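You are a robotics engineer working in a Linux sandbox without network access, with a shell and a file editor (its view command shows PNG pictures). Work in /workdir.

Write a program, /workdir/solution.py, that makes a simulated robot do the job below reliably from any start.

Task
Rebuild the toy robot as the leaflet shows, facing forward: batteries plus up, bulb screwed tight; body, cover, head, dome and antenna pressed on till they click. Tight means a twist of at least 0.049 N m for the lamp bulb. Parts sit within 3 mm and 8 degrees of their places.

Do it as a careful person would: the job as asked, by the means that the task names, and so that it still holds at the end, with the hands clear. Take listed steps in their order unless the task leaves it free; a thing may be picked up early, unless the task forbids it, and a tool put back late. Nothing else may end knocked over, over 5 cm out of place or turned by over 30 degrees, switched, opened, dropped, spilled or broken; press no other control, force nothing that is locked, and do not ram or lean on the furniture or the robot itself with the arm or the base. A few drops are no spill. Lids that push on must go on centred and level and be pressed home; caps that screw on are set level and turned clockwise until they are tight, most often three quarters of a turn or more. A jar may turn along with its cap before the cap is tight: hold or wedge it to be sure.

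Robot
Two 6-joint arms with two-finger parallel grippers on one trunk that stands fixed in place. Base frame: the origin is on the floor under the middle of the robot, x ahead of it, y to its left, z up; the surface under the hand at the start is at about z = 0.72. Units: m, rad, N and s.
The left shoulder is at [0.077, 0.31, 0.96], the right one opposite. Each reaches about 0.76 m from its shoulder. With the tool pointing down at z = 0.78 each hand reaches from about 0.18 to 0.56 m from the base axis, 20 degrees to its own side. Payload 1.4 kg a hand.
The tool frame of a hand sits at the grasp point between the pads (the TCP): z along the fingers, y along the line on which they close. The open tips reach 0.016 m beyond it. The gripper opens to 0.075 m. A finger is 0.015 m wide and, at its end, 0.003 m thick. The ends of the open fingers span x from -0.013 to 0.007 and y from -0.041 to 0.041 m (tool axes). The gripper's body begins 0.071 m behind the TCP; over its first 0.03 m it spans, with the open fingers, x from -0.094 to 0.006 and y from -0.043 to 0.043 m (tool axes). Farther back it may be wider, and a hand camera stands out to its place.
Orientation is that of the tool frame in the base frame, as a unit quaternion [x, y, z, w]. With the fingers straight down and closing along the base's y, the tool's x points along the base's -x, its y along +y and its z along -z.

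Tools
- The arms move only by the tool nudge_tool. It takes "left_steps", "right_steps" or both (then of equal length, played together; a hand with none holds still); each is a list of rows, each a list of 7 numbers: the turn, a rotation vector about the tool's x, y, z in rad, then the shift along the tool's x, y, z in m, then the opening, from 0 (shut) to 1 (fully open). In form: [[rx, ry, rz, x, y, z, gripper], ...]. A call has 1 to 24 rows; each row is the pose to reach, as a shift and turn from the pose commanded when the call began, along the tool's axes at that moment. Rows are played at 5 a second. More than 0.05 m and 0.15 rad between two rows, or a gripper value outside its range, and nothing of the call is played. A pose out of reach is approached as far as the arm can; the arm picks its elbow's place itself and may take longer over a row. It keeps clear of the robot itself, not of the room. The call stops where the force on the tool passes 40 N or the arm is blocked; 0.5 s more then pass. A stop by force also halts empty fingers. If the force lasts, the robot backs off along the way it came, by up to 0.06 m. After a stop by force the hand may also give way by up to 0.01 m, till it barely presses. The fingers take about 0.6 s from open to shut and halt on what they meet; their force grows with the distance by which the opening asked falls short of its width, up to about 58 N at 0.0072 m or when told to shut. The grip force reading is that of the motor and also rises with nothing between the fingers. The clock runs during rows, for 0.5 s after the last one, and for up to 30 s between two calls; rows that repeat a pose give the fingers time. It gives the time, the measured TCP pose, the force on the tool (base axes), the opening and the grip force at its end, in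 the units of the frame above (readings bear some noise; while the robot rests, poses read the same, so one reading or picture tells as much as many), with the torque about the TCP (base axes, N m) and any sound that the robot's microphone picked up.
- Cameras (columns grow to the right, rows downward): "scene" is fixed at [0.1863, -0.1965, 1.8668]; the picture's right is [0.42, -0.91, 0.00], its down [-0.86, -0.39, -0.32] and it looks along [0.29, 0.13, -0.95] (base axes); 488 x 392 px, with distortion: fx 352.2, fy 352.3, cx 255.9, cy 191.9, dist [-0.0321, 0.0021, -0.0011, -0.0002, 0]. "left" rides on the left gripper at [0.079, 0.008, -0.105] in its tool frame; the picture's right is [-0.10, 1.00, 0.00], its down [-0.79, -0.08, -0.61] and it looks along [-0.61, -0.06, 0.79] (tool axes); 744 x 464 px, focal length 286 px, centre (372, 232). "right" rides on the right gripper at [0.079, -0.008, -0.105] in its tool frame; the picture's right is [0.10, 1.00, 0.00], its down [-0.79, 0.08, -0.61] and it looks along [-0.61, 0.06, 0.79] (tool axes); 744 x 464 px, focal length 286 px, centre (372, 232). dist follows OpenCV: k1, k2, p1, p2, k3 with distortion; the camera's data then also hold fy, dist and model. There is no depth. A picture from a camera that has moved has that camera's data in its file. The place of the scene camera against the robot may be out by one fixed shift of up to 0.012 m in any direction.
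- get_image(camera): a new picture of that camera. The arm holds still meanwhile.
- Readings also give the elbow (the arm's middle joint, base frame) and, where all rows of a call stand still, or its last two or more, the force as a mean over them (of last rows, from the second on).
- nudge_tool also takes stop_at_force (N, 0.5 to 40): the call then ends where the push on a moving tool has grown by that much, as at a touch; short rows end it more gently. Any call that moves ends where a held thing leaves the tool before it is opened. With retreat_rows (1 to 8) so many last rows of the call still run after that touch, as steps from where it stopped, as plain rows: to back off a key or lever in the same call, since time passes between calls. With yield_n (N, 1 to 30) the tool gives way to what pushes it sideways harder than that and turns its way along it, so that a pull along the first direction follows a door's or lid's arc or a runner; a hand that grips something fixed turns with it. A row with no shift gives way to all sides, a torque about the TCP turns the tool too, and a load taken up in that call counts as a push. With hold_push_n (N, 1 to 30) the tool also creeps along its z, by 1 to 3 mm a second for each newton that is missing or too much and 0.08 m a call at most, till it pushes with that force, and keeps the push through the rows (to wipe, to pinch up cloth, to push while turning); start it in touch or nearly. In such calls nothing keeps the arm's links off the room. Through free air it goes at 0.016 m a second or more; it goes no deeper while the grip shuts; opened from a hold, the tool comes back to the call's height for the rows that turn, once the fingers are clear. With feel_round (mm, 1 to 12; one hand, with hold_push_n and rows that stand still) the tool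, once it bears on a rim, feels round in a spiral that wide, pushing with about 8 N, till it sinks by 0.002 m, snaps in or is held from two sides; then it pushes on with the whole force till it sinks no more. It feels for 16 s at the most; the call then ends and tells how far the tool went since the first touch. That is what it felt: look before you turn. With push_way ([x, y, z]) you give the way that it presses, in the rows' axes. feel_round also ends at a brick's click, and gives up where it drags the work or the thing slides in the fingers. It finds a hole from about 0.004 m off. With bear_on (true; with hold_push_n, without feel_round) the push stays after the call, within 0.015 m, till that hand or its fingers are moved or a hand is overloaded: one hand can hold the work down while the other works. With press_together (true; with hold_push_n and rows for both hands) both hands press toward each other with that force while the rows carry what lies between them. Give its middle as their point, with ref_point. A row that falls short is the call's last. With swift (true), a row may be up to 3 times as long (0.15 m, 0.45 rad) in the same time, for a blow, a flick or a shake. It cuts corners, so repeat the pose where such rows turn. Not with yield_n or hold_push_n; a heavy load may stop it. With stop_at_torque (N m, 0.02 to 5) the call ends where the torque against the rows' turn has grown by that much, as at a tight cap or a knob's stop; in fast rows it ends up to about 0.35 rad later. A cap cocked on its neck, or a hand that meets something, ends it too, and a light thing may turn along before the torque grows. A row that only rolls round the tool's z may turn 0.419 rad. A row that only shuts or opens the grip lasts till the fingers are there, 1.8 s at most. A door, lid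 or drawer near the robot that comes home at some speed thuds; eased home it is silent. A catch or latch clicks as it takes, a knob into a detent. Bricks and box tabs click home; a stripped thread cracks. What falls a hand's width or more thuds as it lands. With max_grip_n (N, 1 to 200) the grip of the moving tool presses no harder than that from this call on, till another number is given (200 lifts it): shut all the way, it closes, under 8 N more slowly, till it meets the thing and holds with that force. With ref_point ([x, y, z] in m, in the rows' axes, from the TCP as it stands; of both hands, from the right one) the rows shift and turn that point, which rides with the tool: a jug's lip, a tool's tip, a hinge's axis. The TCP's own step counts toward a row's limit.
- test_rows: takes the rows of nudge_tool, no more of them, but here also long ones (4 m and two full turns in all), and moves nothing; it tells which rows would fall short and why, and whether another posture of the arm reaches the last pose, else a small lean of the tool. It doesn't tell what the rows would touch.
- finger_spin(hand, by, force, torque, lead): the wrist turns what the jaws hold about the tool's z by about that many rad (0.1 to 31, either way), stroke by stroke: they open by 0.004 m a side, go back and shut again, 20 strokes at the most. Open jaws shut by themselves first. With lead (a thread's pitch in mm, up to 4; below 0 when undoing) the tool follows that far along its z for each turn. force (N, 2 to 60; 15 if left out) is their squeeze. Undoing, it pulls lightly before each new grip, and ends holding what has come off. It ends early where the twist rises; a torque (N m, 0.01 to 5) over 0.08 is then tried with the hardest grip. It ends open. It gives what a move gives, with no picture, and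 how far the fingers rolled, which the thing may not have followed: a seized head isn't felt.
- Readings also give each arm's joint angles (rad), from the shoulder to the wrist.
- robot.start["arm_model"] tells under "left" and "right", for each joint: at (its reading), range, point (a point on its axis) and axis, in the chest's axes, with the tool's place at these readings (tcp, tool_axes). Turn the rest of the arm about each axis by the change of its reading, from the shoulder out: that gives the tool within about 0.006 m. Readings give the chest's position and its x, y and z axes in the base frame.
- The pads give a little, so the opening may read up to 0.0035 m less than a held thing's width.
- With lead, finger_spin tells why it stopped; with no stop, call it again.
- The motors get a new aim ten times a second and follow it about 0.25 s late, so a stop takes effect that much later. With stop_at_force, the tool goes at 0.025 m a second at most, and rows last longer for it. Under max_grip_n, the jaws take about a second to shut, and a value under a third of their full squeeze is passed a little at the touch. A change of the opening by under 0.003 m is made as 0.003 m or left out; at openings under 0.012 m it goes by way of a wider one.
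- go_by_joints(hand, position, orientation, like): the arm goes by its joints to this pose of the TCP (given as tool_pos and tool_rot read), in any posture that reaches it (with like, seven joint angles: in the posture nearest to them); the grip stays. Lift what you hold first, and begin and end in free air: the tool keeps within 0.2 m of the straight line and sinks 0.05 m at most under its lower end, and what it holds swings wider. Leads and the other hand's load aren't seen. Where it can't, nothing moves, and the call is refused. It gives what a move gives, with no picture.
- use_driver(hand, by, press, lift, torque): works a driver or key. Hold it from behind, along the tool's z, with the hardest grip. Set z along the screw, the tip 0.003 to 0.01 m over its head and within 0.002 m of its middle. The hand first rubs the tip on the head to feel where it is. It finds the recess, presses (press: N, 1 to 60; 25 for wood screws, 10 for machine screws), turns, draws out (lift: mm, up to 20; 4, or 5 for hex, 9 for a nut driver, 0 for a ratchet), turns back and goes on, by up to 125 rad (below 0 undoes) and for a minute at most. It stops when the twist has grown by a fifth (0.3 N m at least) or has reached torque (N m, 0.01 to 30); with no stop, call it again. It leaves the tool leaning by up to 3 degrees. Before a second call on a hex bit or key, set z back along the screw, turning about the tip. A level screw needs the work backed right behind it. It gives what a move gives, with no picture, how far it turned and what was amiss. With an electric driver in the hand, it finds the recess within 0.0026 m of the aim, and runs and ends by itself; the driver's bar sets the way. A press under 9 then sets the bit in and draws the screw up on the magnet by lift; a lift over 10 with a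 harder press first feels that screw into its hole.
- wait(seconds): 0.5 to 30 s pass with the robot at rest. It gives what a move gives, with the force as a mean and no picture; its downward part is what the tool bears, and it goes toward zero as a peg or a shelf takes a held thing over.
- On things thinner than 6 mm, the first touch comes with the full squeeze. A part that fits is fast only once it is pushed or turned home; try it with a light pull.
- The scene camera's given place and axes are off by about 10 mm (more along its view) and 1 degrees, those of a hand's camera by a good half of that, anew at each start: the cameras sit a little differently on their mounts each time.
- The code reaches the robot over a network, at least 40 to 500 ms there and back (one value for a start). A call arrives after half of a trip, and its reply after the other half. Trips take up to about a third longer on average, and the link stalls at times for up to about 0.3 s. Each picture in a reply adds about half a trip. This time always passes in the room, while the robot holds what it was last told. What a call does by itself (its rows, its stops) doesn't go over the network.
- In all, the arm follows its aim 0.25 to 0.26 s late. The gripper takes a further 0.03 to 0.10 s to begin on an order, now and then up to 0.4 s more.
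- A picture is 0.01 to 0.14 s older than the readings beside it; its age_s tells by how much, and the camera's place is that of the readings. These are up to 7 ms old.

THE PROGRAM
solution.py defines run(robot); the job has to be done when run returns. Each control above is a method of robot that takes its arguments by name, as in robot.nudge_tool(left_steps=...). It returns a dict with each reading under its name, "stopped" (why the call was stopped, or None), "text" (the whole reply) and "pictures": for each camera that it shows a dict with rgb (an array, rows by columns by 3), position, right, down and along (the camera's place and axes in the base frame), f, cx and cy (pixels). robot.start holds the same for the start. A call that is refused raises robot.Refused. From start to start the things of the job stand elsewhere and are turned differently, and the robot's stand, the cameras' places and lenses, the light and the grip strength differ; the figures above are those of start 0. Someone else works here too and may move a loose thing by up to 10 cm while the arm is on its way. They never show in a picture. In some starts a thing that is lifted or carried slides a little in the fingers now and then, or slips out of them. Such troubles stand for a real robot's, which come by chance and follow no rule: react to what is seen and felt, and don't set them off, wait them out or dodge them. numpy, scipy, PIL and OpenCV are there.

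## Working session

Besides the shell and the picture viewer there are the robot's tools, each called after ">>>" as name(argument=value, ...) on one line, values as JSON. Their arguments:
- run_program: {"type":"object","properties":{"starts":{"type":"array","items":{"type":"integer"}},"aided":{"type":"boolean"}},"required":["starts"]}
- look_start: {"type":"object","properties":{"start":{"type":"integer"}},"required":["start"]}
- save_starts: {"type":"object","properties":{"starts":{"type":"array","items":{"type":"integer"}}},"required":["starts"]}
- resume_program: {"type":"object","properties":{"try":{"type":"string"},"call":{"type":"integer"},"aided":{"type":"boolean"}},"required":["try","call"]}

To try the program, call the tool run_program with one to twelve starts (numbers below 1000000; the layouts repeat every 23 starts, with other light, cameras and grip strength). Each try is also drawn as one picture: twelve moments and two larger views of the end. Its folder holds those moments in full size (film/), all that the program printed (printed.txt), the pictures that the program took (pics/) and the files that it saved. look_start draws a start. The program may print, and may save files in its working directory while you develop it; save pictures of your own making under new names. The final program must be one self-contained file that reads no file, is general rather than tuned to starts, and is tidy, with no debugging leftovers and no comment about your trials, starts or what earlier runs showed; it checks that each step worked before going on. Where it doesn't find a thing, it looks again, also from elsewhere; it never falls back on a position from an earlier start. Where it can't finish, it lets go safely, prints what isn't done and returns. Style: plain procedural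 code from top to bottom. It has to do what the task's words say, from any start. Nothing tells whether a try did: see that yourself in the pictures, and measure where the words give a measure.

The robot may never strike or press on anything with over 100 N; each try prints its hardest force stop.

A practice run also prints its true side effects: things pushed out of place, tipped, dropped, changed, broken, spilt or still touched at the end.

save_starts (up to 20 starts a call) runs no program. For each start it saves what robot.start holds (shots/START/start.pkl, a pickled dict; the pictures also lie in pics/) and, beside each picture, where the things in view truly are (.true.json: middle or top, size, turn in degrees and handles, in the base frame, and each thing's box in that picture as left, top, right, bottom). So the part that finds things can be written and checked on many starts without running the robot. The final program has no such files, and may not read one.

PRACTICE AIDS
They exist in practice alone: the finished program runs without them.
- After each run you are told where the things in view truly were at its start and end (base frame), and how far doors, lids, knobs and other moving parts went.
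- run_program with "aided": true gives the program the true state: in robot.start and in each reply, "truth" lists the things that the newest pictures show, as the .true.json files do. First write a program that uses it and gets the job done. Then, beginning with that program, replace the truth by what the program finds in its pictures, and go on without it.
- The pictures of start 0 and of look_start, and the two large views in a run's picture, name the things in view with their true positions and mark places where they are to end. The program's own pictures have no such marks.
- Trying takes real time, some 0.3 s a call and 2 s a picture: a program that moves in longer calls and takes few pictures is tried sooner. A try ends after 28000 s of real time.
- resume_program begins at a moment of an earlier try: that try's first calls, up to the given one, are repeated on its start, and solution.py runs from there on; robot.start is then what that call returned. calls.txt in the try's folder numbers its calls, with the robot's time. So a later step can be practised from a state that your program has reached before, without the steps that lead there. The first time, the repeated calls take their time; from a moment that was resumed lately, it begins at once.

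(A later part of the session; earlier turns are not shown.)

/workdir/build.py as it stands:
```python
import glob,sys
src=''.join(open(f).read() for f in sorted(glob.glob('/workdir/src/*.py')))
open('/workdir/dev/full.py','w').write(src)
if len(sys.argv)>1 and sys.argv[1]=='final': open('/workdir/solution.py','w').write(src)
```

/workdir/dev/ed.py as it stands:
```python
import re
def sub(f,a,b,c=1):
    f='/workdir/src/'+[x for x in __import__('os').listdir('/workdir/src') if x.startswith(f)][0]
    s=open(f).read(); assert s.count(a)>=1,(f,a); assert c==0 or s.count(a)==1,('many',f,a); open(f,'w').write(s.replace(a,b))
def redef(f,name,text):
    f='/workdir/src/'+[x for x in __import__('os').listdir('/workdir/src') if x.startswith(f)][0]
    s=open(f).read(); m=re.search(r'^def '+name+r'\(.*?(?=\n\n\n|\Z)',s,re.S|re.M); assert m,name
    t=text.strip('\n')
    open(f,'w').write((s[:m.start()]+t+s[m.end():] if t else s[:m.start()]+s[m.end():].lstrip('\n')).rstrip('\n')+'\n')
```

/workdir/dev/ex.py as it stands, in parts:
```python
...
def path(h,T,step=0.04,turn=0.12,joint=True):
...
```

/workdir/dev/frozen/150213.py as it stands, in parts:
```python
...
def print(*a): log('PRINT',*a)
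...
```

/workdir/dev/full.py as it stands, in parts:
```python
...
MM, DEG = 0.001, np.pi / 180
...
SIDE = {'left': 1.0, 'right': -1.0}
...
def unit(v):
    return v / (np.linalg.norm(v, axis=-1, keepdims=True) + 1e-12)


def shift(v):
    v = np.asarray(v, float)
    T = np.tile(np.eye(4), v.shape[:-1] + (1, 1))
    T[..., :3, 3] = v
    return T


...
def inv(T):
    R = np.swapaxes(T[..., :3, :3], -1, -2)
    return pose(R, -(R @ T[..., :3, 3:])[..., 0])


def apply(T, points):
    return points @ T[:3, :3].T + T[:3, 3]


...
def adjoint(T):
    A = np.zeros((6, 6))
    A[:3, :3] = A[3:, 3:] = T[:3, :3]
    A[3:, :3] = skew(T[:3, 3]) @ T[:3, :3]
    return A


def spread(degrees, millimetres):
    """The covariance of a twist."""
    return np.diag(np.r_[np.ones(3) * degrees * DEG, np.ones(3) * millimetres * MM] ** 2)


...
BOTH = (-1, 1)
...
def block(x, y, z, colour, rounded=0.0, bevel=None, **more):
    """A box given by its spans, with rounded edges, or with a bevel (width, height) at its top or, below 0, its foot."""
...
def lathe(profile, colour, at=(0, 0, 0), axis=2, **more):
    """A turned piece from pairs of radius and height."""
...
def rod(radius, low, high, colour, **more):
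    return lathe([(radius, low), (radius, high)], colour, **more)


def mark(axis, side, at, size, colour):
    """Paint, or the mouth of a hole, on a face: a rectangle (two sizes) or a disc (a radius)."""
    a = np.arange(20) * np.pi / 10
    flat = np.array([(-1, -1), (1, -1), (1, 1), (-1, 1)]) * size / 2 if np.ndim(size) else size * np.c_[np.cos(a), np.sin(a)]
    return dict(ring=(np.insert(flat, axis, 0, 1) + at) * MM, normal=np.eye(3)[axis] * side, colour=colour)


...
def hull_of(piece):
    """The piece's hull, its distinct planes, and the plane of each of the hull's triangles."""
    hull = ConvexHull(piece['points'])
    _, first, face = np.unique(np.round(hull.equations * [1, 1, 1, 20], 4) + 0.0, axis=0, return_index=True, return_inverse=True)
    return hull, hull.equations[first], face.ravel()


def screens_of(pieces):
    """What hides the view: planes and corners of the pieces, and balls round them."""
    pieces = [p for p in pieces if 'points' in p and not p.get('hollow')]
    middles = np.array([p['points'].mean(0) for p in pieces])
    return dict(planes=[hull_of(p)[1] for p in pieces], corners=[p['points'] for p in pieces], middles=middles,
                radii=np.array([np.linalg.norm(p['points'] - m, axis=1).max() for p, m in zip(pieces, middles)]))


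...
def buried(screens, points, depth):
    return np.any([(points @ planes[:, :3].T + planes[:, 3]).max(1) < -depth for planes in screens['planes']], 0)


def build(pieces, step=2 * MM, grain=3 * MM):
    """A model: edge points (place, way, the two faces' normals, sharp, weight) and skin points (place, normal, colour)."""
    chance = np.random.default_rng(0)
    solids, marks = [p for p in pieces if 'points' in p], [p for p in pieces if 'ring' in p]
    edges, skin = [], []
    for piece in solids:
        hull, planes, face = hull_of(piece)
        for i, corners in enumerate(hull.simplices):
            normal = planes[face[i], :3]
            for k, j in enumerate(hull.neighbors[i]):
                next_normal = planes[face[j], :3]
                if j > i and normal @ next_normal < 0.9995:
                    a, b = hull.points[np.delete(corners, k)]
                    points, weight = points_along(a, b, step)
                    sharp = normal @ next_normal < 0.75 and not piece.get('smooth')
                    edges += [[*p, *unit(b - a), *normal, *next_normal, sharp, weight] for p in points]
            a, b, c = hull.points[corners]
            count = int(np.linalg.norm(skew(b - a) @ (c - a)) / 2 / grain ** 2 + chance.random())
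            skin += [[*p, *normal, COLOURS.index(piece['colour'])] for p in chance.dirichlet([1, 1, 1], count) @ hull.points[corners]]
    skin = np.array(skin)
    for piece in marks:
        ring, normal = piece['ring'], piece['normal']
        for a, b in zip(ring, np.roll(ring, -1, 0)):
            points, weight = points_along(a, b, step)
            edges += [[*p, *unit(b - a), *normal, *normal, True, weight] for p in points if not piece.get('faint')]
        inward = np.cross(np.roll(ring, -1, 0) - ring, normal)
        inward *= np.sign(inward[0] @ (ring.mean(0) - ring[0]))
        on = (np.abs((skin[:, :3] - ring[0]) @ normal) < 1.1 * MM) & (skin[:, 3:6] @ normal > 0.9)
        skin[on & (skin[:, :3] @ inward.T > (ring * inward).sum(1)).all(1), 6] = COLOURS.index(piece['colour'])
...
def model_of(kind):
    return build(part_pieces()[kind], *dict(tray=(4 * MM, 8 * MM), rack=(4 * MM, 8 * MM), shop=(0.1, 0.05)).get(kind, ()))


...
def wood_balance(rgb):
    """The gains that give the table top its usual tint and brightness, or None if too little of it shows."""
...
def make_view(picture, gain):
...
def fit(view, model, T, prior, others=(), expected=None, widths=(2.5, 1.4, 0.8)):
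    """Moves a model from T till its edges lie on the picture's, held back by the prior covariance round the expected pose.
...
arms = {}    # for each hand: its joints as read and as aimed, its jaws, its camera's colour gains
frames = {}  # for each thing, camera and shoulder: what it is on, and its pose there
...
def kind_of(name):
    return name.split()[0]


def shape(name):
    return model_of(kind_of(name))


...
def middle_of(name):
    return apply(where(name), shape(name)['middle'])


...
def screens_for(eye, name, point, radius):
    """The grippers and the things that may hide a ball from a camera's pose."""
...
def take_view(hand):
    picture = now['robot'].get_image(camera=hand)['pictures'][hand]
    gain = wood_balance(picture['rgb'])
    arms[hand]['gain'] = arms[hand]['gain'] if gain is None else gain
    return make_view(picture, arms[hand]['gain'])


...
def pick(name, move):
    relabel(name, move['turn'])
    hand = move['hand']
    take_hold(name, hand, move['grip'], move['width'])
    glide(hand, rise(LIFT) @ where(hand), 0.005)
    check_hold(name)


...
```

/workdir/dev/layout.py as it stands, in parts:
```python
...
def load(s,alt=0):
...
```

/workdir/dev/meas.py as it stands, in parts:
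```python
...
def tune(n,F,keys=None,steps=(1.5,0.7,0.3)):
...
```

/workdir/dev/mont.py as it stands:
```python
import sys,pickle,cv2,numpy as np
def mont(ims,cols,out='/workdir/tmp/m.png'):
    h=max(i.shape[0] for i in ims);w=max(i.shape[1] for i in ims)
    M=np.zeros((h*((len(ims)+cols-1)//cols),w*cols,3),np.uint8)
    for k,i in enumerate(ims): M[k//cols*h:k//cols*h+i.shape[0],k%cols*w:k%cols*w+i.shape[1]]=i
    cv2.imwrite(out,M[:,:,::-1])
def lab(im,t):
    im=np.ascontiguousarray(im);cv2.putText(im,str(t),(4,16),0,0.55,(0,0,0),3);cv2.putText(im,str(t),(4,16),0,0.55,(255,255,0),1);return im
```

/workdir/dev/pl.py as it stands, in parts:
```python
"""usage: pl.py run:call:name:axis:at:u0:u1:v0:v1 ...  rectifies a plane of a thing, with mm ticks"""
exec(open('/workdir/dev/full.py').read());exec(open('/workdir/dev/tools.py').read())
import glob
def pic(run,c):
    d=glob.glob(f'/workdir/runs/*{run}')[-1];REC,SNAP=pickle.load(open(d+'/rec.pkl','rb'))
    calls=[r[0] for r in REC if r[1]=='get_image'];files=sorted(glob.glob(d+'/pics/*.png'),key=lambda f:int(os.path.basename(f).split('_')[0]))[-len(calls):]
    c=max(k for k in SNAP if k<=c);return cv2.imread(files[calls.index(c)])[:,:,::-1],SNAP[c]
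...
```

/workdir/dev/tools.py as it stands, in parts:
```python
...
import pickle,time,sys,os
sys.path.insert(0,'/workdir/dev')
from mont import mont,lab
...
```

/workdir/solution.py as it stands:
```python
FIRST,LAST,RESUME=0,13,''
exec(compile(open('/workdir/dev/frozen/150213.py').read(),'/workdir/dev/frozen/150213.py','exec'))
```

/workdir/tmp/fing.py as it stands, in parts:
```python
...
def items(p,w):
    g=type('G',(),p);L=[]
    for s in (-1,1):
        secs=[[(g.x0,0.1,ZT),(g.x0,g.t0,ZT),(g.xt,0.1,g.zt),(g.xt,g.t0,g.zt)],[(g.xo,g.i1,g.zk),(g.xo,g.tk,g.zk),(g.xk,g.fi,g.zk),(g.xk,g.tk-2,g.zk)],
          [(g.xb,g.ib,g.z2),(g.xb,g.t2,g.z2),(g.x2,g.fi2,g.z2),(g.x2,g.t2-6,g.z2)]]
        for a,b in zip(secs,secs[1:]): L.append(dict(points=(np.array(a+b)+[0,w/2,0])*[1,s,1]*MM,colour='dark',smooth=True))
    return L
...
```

View /workdir/tmp/m.png

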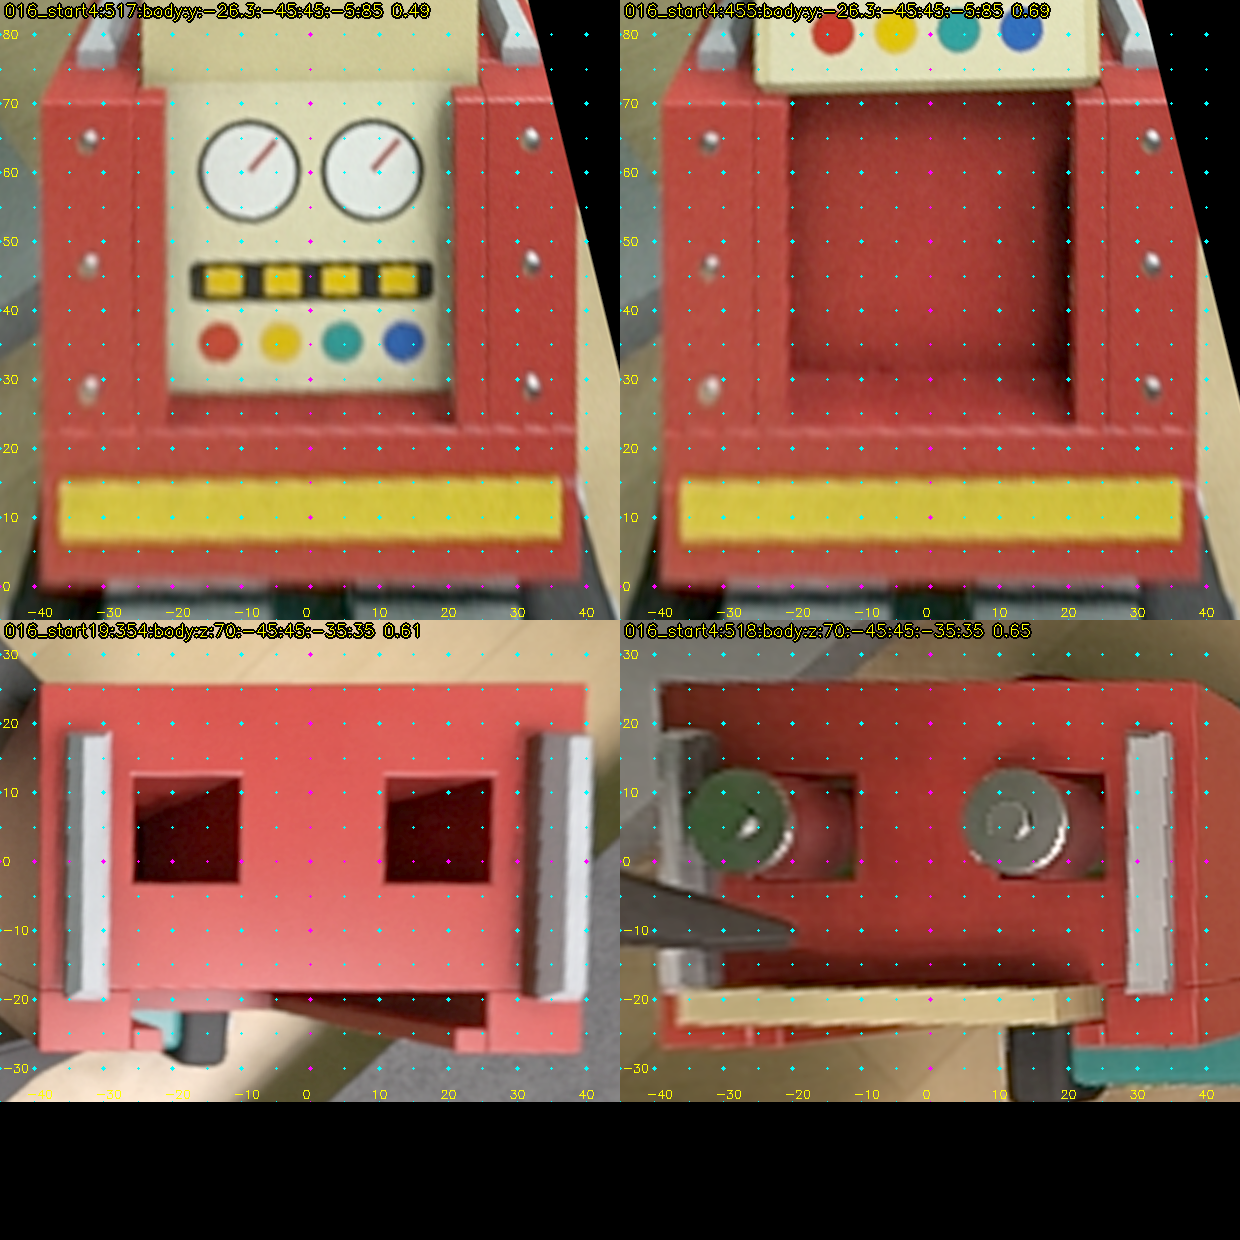

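```bash
cd /workdir && python - <<'E'
import json,glob,collections,numpy as np
S=collections.defaultdict(set)
for f in glob.glob('shots/*/pics/*.true.json'):
    d=json.load(open(f)); d=d if isinstance(d,list) else d['things']
    for t in d: S[t['name']].add(tuple(t.get('size',())))
for k,v in S.items(): print(k,list(v)[:3])
E
python dev/pl.py 016_start4:616:arm_2:y:-4:-20:40:35:85 016_start4:517:panel:y:-2:-35:35:-10:70  016_start10:425:cover:z:0:-70:70:-35:35 016_start10:593:head:z:0:-30:30:-30:30 >/dev/null; python dev/see.py 016_start10 373:panel:110 372:panel:110 377:panel:110 378:panel:110 427:cover:130 428:cover:130
```

```text
track base [(0.12, 0.116, 0.094)]
robot leg [(0.026, 0.03, 0.05)]
battery [(0.014, 0.014, 0.049)]
dial panel [(0.05, 0.004, 0.061)]
robot arm [(0.04, 0.026, 0.076)]
robot body [(0.078, 0.053, 0.075)]
shoulder cover [(0.126, 0.053, 0.03)]
robot head [(0.056, 0.044, 0.043)]
lamp bulb [(0.015, 0.015, 0.029)]
lamp dome [(0.04, 0.04, 0.039)]
antenna [(0.012, 0.012, 0.048)]
foam block [(0.2, 0.19, 0.085), (0.2, 0.19, 0.016)]
red price sign [(0.054, 0.026, 0.034)]
green size sign [(0.054, 0.026, 0.034)]
```

View /workdir/tmp/m.png

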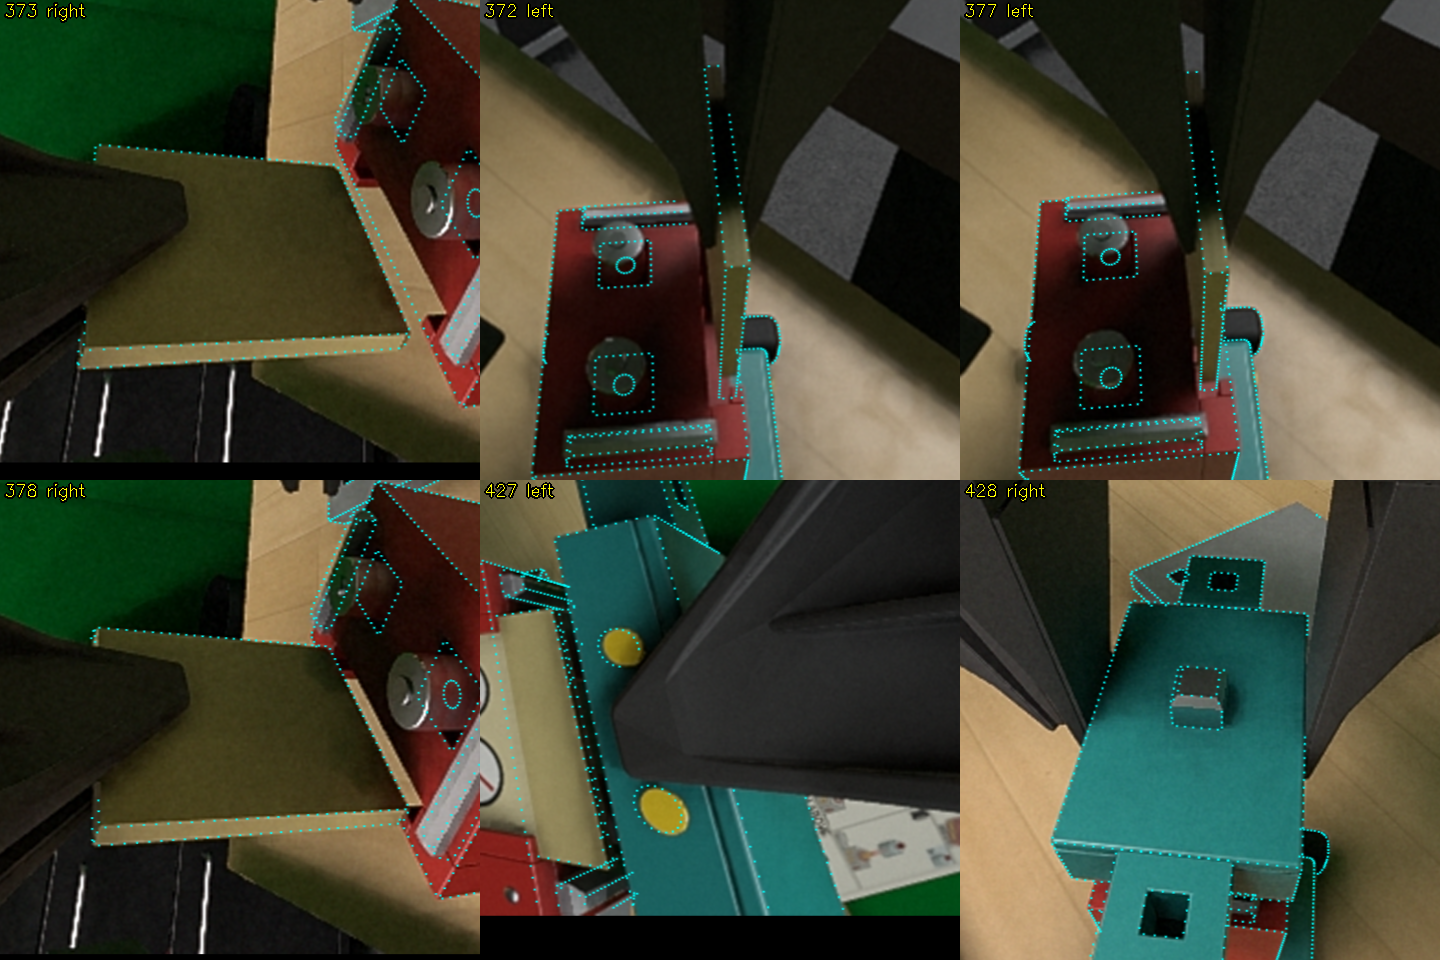

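```bash
cd /workdir && python - <<'E'
import sys;sys.path.insert(0,'/workdir/dev')
from ed import *
sub('b','''    for piece in solids:
        hull, planes, face = hull_of(piece)
''','''    for piece in solids:
        (hull, planes, face), own = hull_of(piece), []
''')
sub('b','''                    edges += [[*p, *unit(b - a), *normal, *next_normal, sharp, weight] for p in points]
            a, b, c''','''                    own += [[*p, *unit(b - a), *normal, *next_normal, sharp, weight] for p in points]
            a, b, c''')
sub('b','''for p in chance.dirichlet([1, 1, 1], count) @ hull.points[corners]]
''','''for p in chance.dirichlet([1, 1, 1], count) @ hull.points[corners]]
        edges += list(without_seams(np.array(own), [p for p in solids if p['colour'] == piece['colour'] and not p.get('hollow')] + [piece | dict(hollow=False)]))
''')
sub('b','''def build(pieces,''','''def without_seams(edges, pieces):
    """Leaves out the edge points at which a face goes on flush in another of the pieces."""
    left, right, over = (buried(screens_of(pieces), edges[:, :3] + 0.1 * MM * (a * edges[:, 6:9] + b * edges[:, 9:12]), 0) for a, b in ((1, -1), (-1, 1), (1, 1)))
    return edges[over | ~(left | right) | (edges[:, 12] == 0)]


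def build(pieces,''')
E
python build.py
cat > dev/tune.py <<'E'
"""usage: tune.py kind [rounds]: refines a model's dimensions on recorded pictures"""
exec(open('/workdir/dev/full.py').read());exec(open('/workdir/dev/tools.py').read())
import glob,re
exec(open('/workdir/dev/specs.py').read())
kind=sys.argv[1];spec=SPECS[kind]
P={k:float(v) for k,v in re.findall(r'\{(\w+)=([-\d.]+)\}',spec)};text=re.sub(r'\{(\w+)=[-\d.]+\}',r'{\1}',spec)
def make(P): return build(eval(text.format(**{k:f'({v})' for k,v in P.items()})))
C=[]
for d in sorted(glob.glob(os.environ.get('RUNS','/workdir/runs/016_*'))):
    REC,SNAP=pickle.load(open(d+'/rec.pkl','rb'));calls=[r[0] for r in REC if r[1]=='get_image'];files=sorted(glob.glob(d+'/pics/*.png'),key=lambda f:int(os.path.basename(f).split('_')[0]))[-len(calls):]
    for c,(h,view,W,widths,r) in SNAP.items():
        for n,s in r.items():
            if kind_of(n)==kind and s>0.55:
                T=inv(W[h+' camera'])@W[n];dist=np.linalg.norm(apply(T,shape(n)['middle']))
                if dist<0.16+shape(n)['radius']*1.5: C.append((files[calls.index(c)],h,view,W,widths,n,T,s))
# far-apart viewpoints
E=np.array([inv(c[6])[:3,3] for c in C]);pick=[int(np.argmax([c[7] for c in C]))]
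while len(pick)<min(int(os.environ.get('N',30)),len(C)): pick.append(int(np.argmax(cdist(E,E[pick]).min(1)*np.array([c[7] for c in C])**3)))
D=[]
for f,h,view,W,widths,n,T,s in [C[i] for i in pick]:
    rgb=np.ascontiguousarray(cv2.imread(f)[:,:,::-1]);g=wood_balance(rgb)
    v=make_view(dict(rgb=rgb,f=view['f'],cx=view['centre'][0]+.5,cy=view['centre'][1]+.5),np.ones(3) if g is None else g)
    frames.clear()
    for m,U in W.items():
        if m not in SIDE: frames[m]=dict(on='room',pose=U,misses=0,trust=1)
    for x in SIDE: arms[x]=dict(width=widths[x])
    where=lambda n:W[n]
    D.append([v,T,screens_for(W[h+' camera'],n,middle_of(n),shape(n)['radius'])])
A=adjoint(shift(model_of(kind)['middle']));prior=A@spread(1.5,1.5)@A.T
def score(P,keep=False,widths=(0.8,)):
    m=make(P);tot=[]
    for d in D:
        f=fit(d[0],m,d[1],prior,d[2],None,widths);tot.append(f['edges'])
        if keep: d[1]=f['pose']
    return np.mean(tot)
m0=model_of(kind);print(kind,len(C),len(D),'old %.3f'%np.mean([fit(d[0],m0,d[1],prior,d[2])['edges'] for d in D]),'new %.3f'%score(P,True,(2.5,1.4,0.8)))
P0=dict(P)
for step in (0.6,0.3,0.25)[:int(sys.argv[2]) if len(sys.argv)>2 else 3]:
    for k in P:
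        s0=score(P,True)
        for _ in range(3):
            a,b=(score(P|{k:P[k]+s*step}) for s in BOTH)
            if max(a,b)>s0+1e-4: P[k]+=step*(1 if b>a else -1);s0=max(a,b)
            else:
                P[k]+=step*np.clip(0.5*(a-b)/(a-2*s0+b-2e-3),-.5,.5);break
print('%.3f'%score(P),' '.join(f'{k}={P[k]:.2f}'+('*' if abs(P[k]-P0[k])>0.3 else '') for k in P))
E
cat > dev/specs.py <<'E'
SPECS=dict(
body="""[block((-{hx=39},{hx}),({ys=-18.3},{yb=26}),(0,70),'red'),block((-{hx},{hx}),({yf=-26.3},{ys}),(0,{zs=22.5}),'red'),
 mark(1,1,(0,{yb},42),(30,20),'any')|dict(faint=True),mark(1,-1,(0,{yf}-0.5,{zy=11}),({wy=72.6},{hy=9}),'yellow')]
 +[p for s in BOTH for p in [block((s*{xs=25.7},s*{hx}),({yf},{ys}),({zs},70),'red'),block((s*{xl=21},s*{xs}),({yf},{yl=-23.5}),({zs},70),'red'),
 block((s*{r0=30},s*{r1=35.5}),(-{ry=18},{ry}),(70,75),'grey',bevel=({bw=1.2},{bh=2})),mark(2,1,(s*{cx=18},{cy=4.4},70),({cs=15.3},{cs}),'any'),mark(2,-1,(s*20,0,0),(8.5,8.5),'any')]]""",
panel="""[block((-{hx=25},{hx}),(-2,2),(0,61),'cream',bevel=({bw=0.8},-{bh=2})),mark(1,-1,(0,-2,{zb=20}),({wb=35.4},{hb=5.4}),'any')]
 +[mark(1,-1,(s*{xd=9.2},-2,{zd=35.8}),{rd=7},'grey') for s in BOTH]+[mark(1,-1,(x*{xp=4.5},-2,{zp=11}),{rp=3},'any') for x in (-3,-1,1,3)]""",
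arm="""[block((-10,30),(-{hy=9},{hy}),({zb=64},76),'grey',{rr=3.5}),rod({r=7.4},{z0=18},{zb},'grey',at=({x=21},0,0)),block(({h0=16},{h1=26}),(-13,13),(0,{hh=16}),'red',{hr=2}),
 block(({px=0}-{pw=4},{px}+{pw}),(-{pw},{pw}),({pz=48},{zb}),'grey',bevel=({bw=1.2},-{bh=2}))]
 +[rod({r}+0.3,z,z+{sh=2.7},'stripe',at=({x},0,0),hollow=True) for z in ({s0=29},{s0}+{sd=7.3},{s0}+2*{sd})]""",
cover="""[block((-{hx=39},{hx}),(-{hy=26},{hy}),(0,{H=20}),'teal'),block((-{p=6},{p}),(-{p},{p}),({H},30),'steel',bevel=({bw=1.5},{bh=2}))]
 +[mark(1,-1,(x*{dx=14},-{hy}-0.6,{dz=7.9}),{dr=3.7},'yellow') for x in (-1,0,1)]
 +[p for s in BOTH for p in [block((s*{hx},s*63),(-{wy=12},{wy}),({wz=4},{H}),'teal'),mark(2,1,(s*{cx=51},0,{H}),({cs=8.4},{cs}),'any')]]""",
base="""[block((-{hx=40},{hx}),(-{hy=49.5},{hy}),({z0=6},{z1=30}),'teal',{r=3})]+[p for s in BOTH for p in [block((s*{t0=40},s*{t1=59.5}),(-{ty=58},{ty}),(0,{tz=26.7}),'dark',{tr=7}),
 block((s*16,s*24),(-4,4),({z1},94),'steel',bevel=({bw=2.2},{bh=3.6})),mark(1,-1,(s*{lx=24},-{ly=50.5},{lz=17.7}),{lr=6.2},'yellow')]+[mark(0,s,(s*60,y*{wy=13.35},{wz=14}),{wr=8},'steel') for y in (-3,-1,1,3)]]""",
head="""[block((-{hx=25},{hx}),(-22,22),(0,{H=40}),'grey'),rod({ro=16.4},{H},43,'red',hollow=True),mark(2,1,(0,0,43),{ri=12.6},'grey'),mark(2,1,(0,0,{H}),({cs=8.6},{cs}),'any'),
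 mark(2,-1,(0,0,0),(12.5,12.5),'any'),mark(1,-1,(0,-22,{mz=10.5}),({mw=23.6},{mh=8.4}),'any')]
 +[p for s in BOTH for p in [rod({er=6.7},s*{hx},s*28,'red',at=(0,0,{ez=21.3}),axis=0),mark(1,-1,(s*{yx=9.8},-22,{yz=26.7}),{yr=6.6},'yellow')]]""",
bulb="""[rod({r0=4},0,{z0=8},'any'),lathe([({r1=5.5},{z0}),({r=7.3},{z1=12}),({r},{z2=24}),({r2=4},29)],'orange')]""",
dome="""[lathe([({r=20},0),({r},{z1=24}),({r1=14},{z2=30})],'glass',smooth=True),rod({rc=7},{z2},39,'red')]+[mark(2,-1,(0,0,0),r,'glass') for r in ({ri=17},{r}-0.1)]""",
antenna="""[rod({r0=2},0,{z0=8},'steel'),rod({r1=5.3},{z0},{z1=19},'steel'),rod({r2=1.7},{z1},37,'steel'),lathe(list(zip({rb=6}*np.sin(np.linspace(0.2,np.pi-0.2,9)),42-{rb}*np.cos(np.linspace(0.2,np.pi-0.2,9)))),'red')]""",
battery="""[rod({r=7.1},0,{z=34},'green'),rod({r},{z},{z1=48},'steel'),rod({rn=2.7},{z1},49,'steel')]""",
)
E
export OMP_NUM_THREADS=1 OPENBLAS_NUM_THREADS=1
(for k in body arm base bulb antenna; do python dev/tune.py $k; done > tmp/t1 2>&1 & for k in panel cover head dome battery; do python dev/tune.py $k; done > tmp/t2 2>&1; wait); cat tmp/t1 tmp/t2
```

```text
Traceback (most recent call last):
  File "/workdir/dev/tune.py", line 36, in <module>
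    m0=model_of(kind);print(kind,len(C),len(D),'old %.3f'%np.mean([fit(d[0],m0,d[1],prior,d[2])['edges'] for d in D]),'new %.3f'%score(P,True,(2.5,1.4,0.8)))
                                                                                                                                 ~~~~~^^^^^^^^^^^^^^^^^^^^^^
  File "/workdir/dev/tune.py", line 31, in score
    m=make(P);tot=[]
  File "/workdir/dev/tune.py", line 7, in make
    def make(P): return build(eval(text.format(**{k:f'({v})' for k,v in P.items()})))
                              ~~~~^^^^^^^^^^^^^^^^^^^^^^^^^^^^^^^^^^^^^^^^^^^^^^^^^^
  File "<string>", line 3
    +[p for s in BOTH for p in [block((s*(25.7),s*(39.0)),((-26.3),(-18.3)),((22.5),70),'red'),block((s*(21.0),s*(25.7)),((-26.3),(-23.5)),((22.5),70),'red'),
IndentationError: unexpected indent
Traceback (most recent call last):
  File "/workdir/dev/tune.py", line 36, in <module>
    m0=model_of(kind);print(kind,len(C),len(D),'old %.3f'%np.mean([fit(d[0],m0,d[1],prior,d[2])['edges'] for d in D]),'new %.3f'%score(P,True,(2.5,1.4,0.8)))
                                                                                                                                 ~~~~~^^^^^^^^^^^^^^^^^^^^^^
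  File "/workdir/dev/tune.py", line 31, in score
    m=make(P);tot=[]
  File "/workdir/dev/tune.py", line 7, in make
    def make(P): return build(eval(text.format(**{k:f'({v})' for k,v in P.items()})))
                              ~~~~^^^^^^^^^^^^^^^^^^^^^^^^^^^^^^^^^^^^^^^^^^^^^^^^^^
  File "<string>", line 3
    +[rod((7.4)+0.3,z,z+(2.7),'stripe',at=((21.0),0,0),hollow=True) for z in ((29.0),(29.0)+(7.3),(29.0)+2*(7.3))]
IndentationError: unexpected indent
base 332 30 old 0.802 new 0.802
0.841 hx=39.72 hy=49.45 z0=6.24 z1=30.24 r=3.28 t0=39.76 t1=59.67 ty=57.77 tz=26.86 tr=6.91 bw=1.27* bh=2.09* lx=23.94 ly=50.74 lz=17.79 lr=6.29 wy=13.27 wz=13.64* wr=8.95*
bulb 18 18 old 0.677 new 0.677
0.709 r0=3.83 z0=7.57* r1=5.76 r=7.30 z1=12.10 z2=23.81 r2=3.97
antenna 17 17 old 0.670 new 0.670
0.709 r0=2.16 z0=8.04 r1=5.91* z1=19.12 r2=1.86 rb=5.96
Traceback (most recent call last):
  File "/workdir/dev/tune.py", line 36, in <module>
    m0=model_of(kind);print(kind,len(C),len(D),'old %.3f'%np.mean([fit(d[0],m0,d[1],prior,d[2])['edges'] for d in D]),'new %.3f'%score(P,True,(2.5,1.4,0.8)))
                                                                                                                                 ~~~~~^^^^^^^^^^^^^^^^^^^^^^
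  File "/workdir/dev/tune.py", line 31, in score
    m=make(P);tot=[]
  File "/workdir/dev/tune.py", line 7, in make
    def make(P): return build(eval(text.format(**{k:f'({v})' for k,v in P.items()})))
                              ~~~~^^^^^^^^^^^^^^^^^^^^^^^^^^^^^^^^^^^^^^^^^^^^^^^^^^
  File "<string>", line 2
    +[mark(1,-1,(s*(9.2),-2,(35.8)),(7.0),'grey') for s in BOTH]+[mark(1,-1,(x*(4.5),-2,(11.0)),(3.0),'any') for x in (-3,-1,1,3)]
IndentationError: unexpected indent
Traceback (most recent call last):
  File "/workdir/dev/tune.py", line 36, in <module>
    m0=model_of(kind);print(kind,len(C),len(D),'old %.3f'%np.mean([fit(d[0],m0,d[1],prior,d[2])['edges'] for d in D]),'new %.3f'%score(P,True,(2.5,1.4,0.8)))
                                                                                                                                 ~~~~~^^^^^^^^^^^^^^^^^^^^^^
  File "/workdir/dev/tune.py", line 31, in score
    m=make(P);tot=[]
  File "/workdir/dev/tune.py", line 7, in make
    def make(P): return build(eval(text.format(**{k:f'({v})' for k,v in P.items()})))
                              ~~~~^^^^^^^^^^^^^^^^^^^^^^^^^^^^^^^^^^^^^^^^^^^^^^^^^^
  File "<string>", line 2
    +[mark(1,-1,(x*(14.0),-(26.0)-0.6,(7.9)),(3.7),'yellow') for x in (-1,0,1)]
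IndentationError: unexpected indent
Traceback (most recent call last):
  File "/workdir/dev/tune.py", line 36, in <module>
    m0=model_of(kind);print(kind,len(C),len(D),'old %.3f'%np.mean([fit(d[0],m0,d[1],prior,d[2])['edges'] for d in D]),'new %.3f'%score(P,True,(2.5,1.4,0.8)))
                                                                                                                                 ~~~~~^^^^^^^^^^^^^^^^^^^^^^
  File "/workdir/dev/tune.py", line 31, in score
    m=make(P);tot=[]
  File "/workdir/dev/tune.py", line 7, in make
    def make(P): return build(eval(text.format(**{k:f'({v})' for k,v in P.items()})))
                              ~~~~^^^^^^^^^^^^^^^^^^^^^^^^^^^^^^^^^^^^^^^^^^^^^^^^^^
  File "<string>", line 3
    +[p for s in BOTH for p in [rod((6.7),s*(25.0),s*28,'red',at=(0,0,(21.3)),axis=0),mark(1,-1,(s*(9.8),-22,(26.7)),(6.6),'yellow')]]
IndentationError: unexpected indent
dome 39 30 old 0.740 new 0.740
0.799 r=19.79 z1=24.41* r1=15.80* z2=30.04 rc=6.82 ri=16.68*
battery 66 30 old 0.770 new 0.770
0.789 r=7.08 z=34.39* z1=47.75 rn=2.58
```

```bash
cd /workdir; wc src/*.py; ls dev runs | head -100
```

```text
  172   954  6235 src/a_geometry.py
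  185  1655 11314 src/b_shapes.py
  202  1556 11324 src/c_vision.py
  165   835  6286 src/d_world.py
  143  1021  7526 src/e_room.py
  178  1212  9275 src/f_motion.py
  346  2775 20308 src/g_sight.py
  156  1499 10159 src/h_plan.py
  258  1440 11589 src/i_skills.py
   80   274  2701 src/j_run.py
 1885 13221 96717 total
dev:
__pycache__
calls.py
closeups.py
ed.py
ex.py
fake.py
frozen
full.py
harness.py
kin.py
layout.py
lg.sh
meas.py
mk.sh
mont.py
pl.py
pm.py
rect.py
rep.sh
replay.py
run_survey.py
see.py
shape.py
shots.py
specs.py
t_joint.py
t_map.py
t_plan.py
t_self.py
t_survey.py
t_table.py
t_touch.py
tools.py
tr.py
tune.py

runs:
003_start9
004_start9
005_start9
006_start9
007_start1
007_start2
007_start3
008_start0
008_start1
008_start10
008_start3
009_start0
009_start9
010_start23
010_start24
010_start25
010_start27
010_start29
010_start31
010_start32
010_start33
010_start35
010_start39
010_start43
010_start44
011_start10
011_start7
011_start9
012_start100
012_start101
012_start102
012_start103
013_start101
013_start102
013_start103
014_start1
014_start10
014_start104
014_start105
014_start13
014_start2
014_start3
014_start4
015_start106
015_start107
016_start10
016_start19
016_start2
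016_start22
016_start4
016_start9
```

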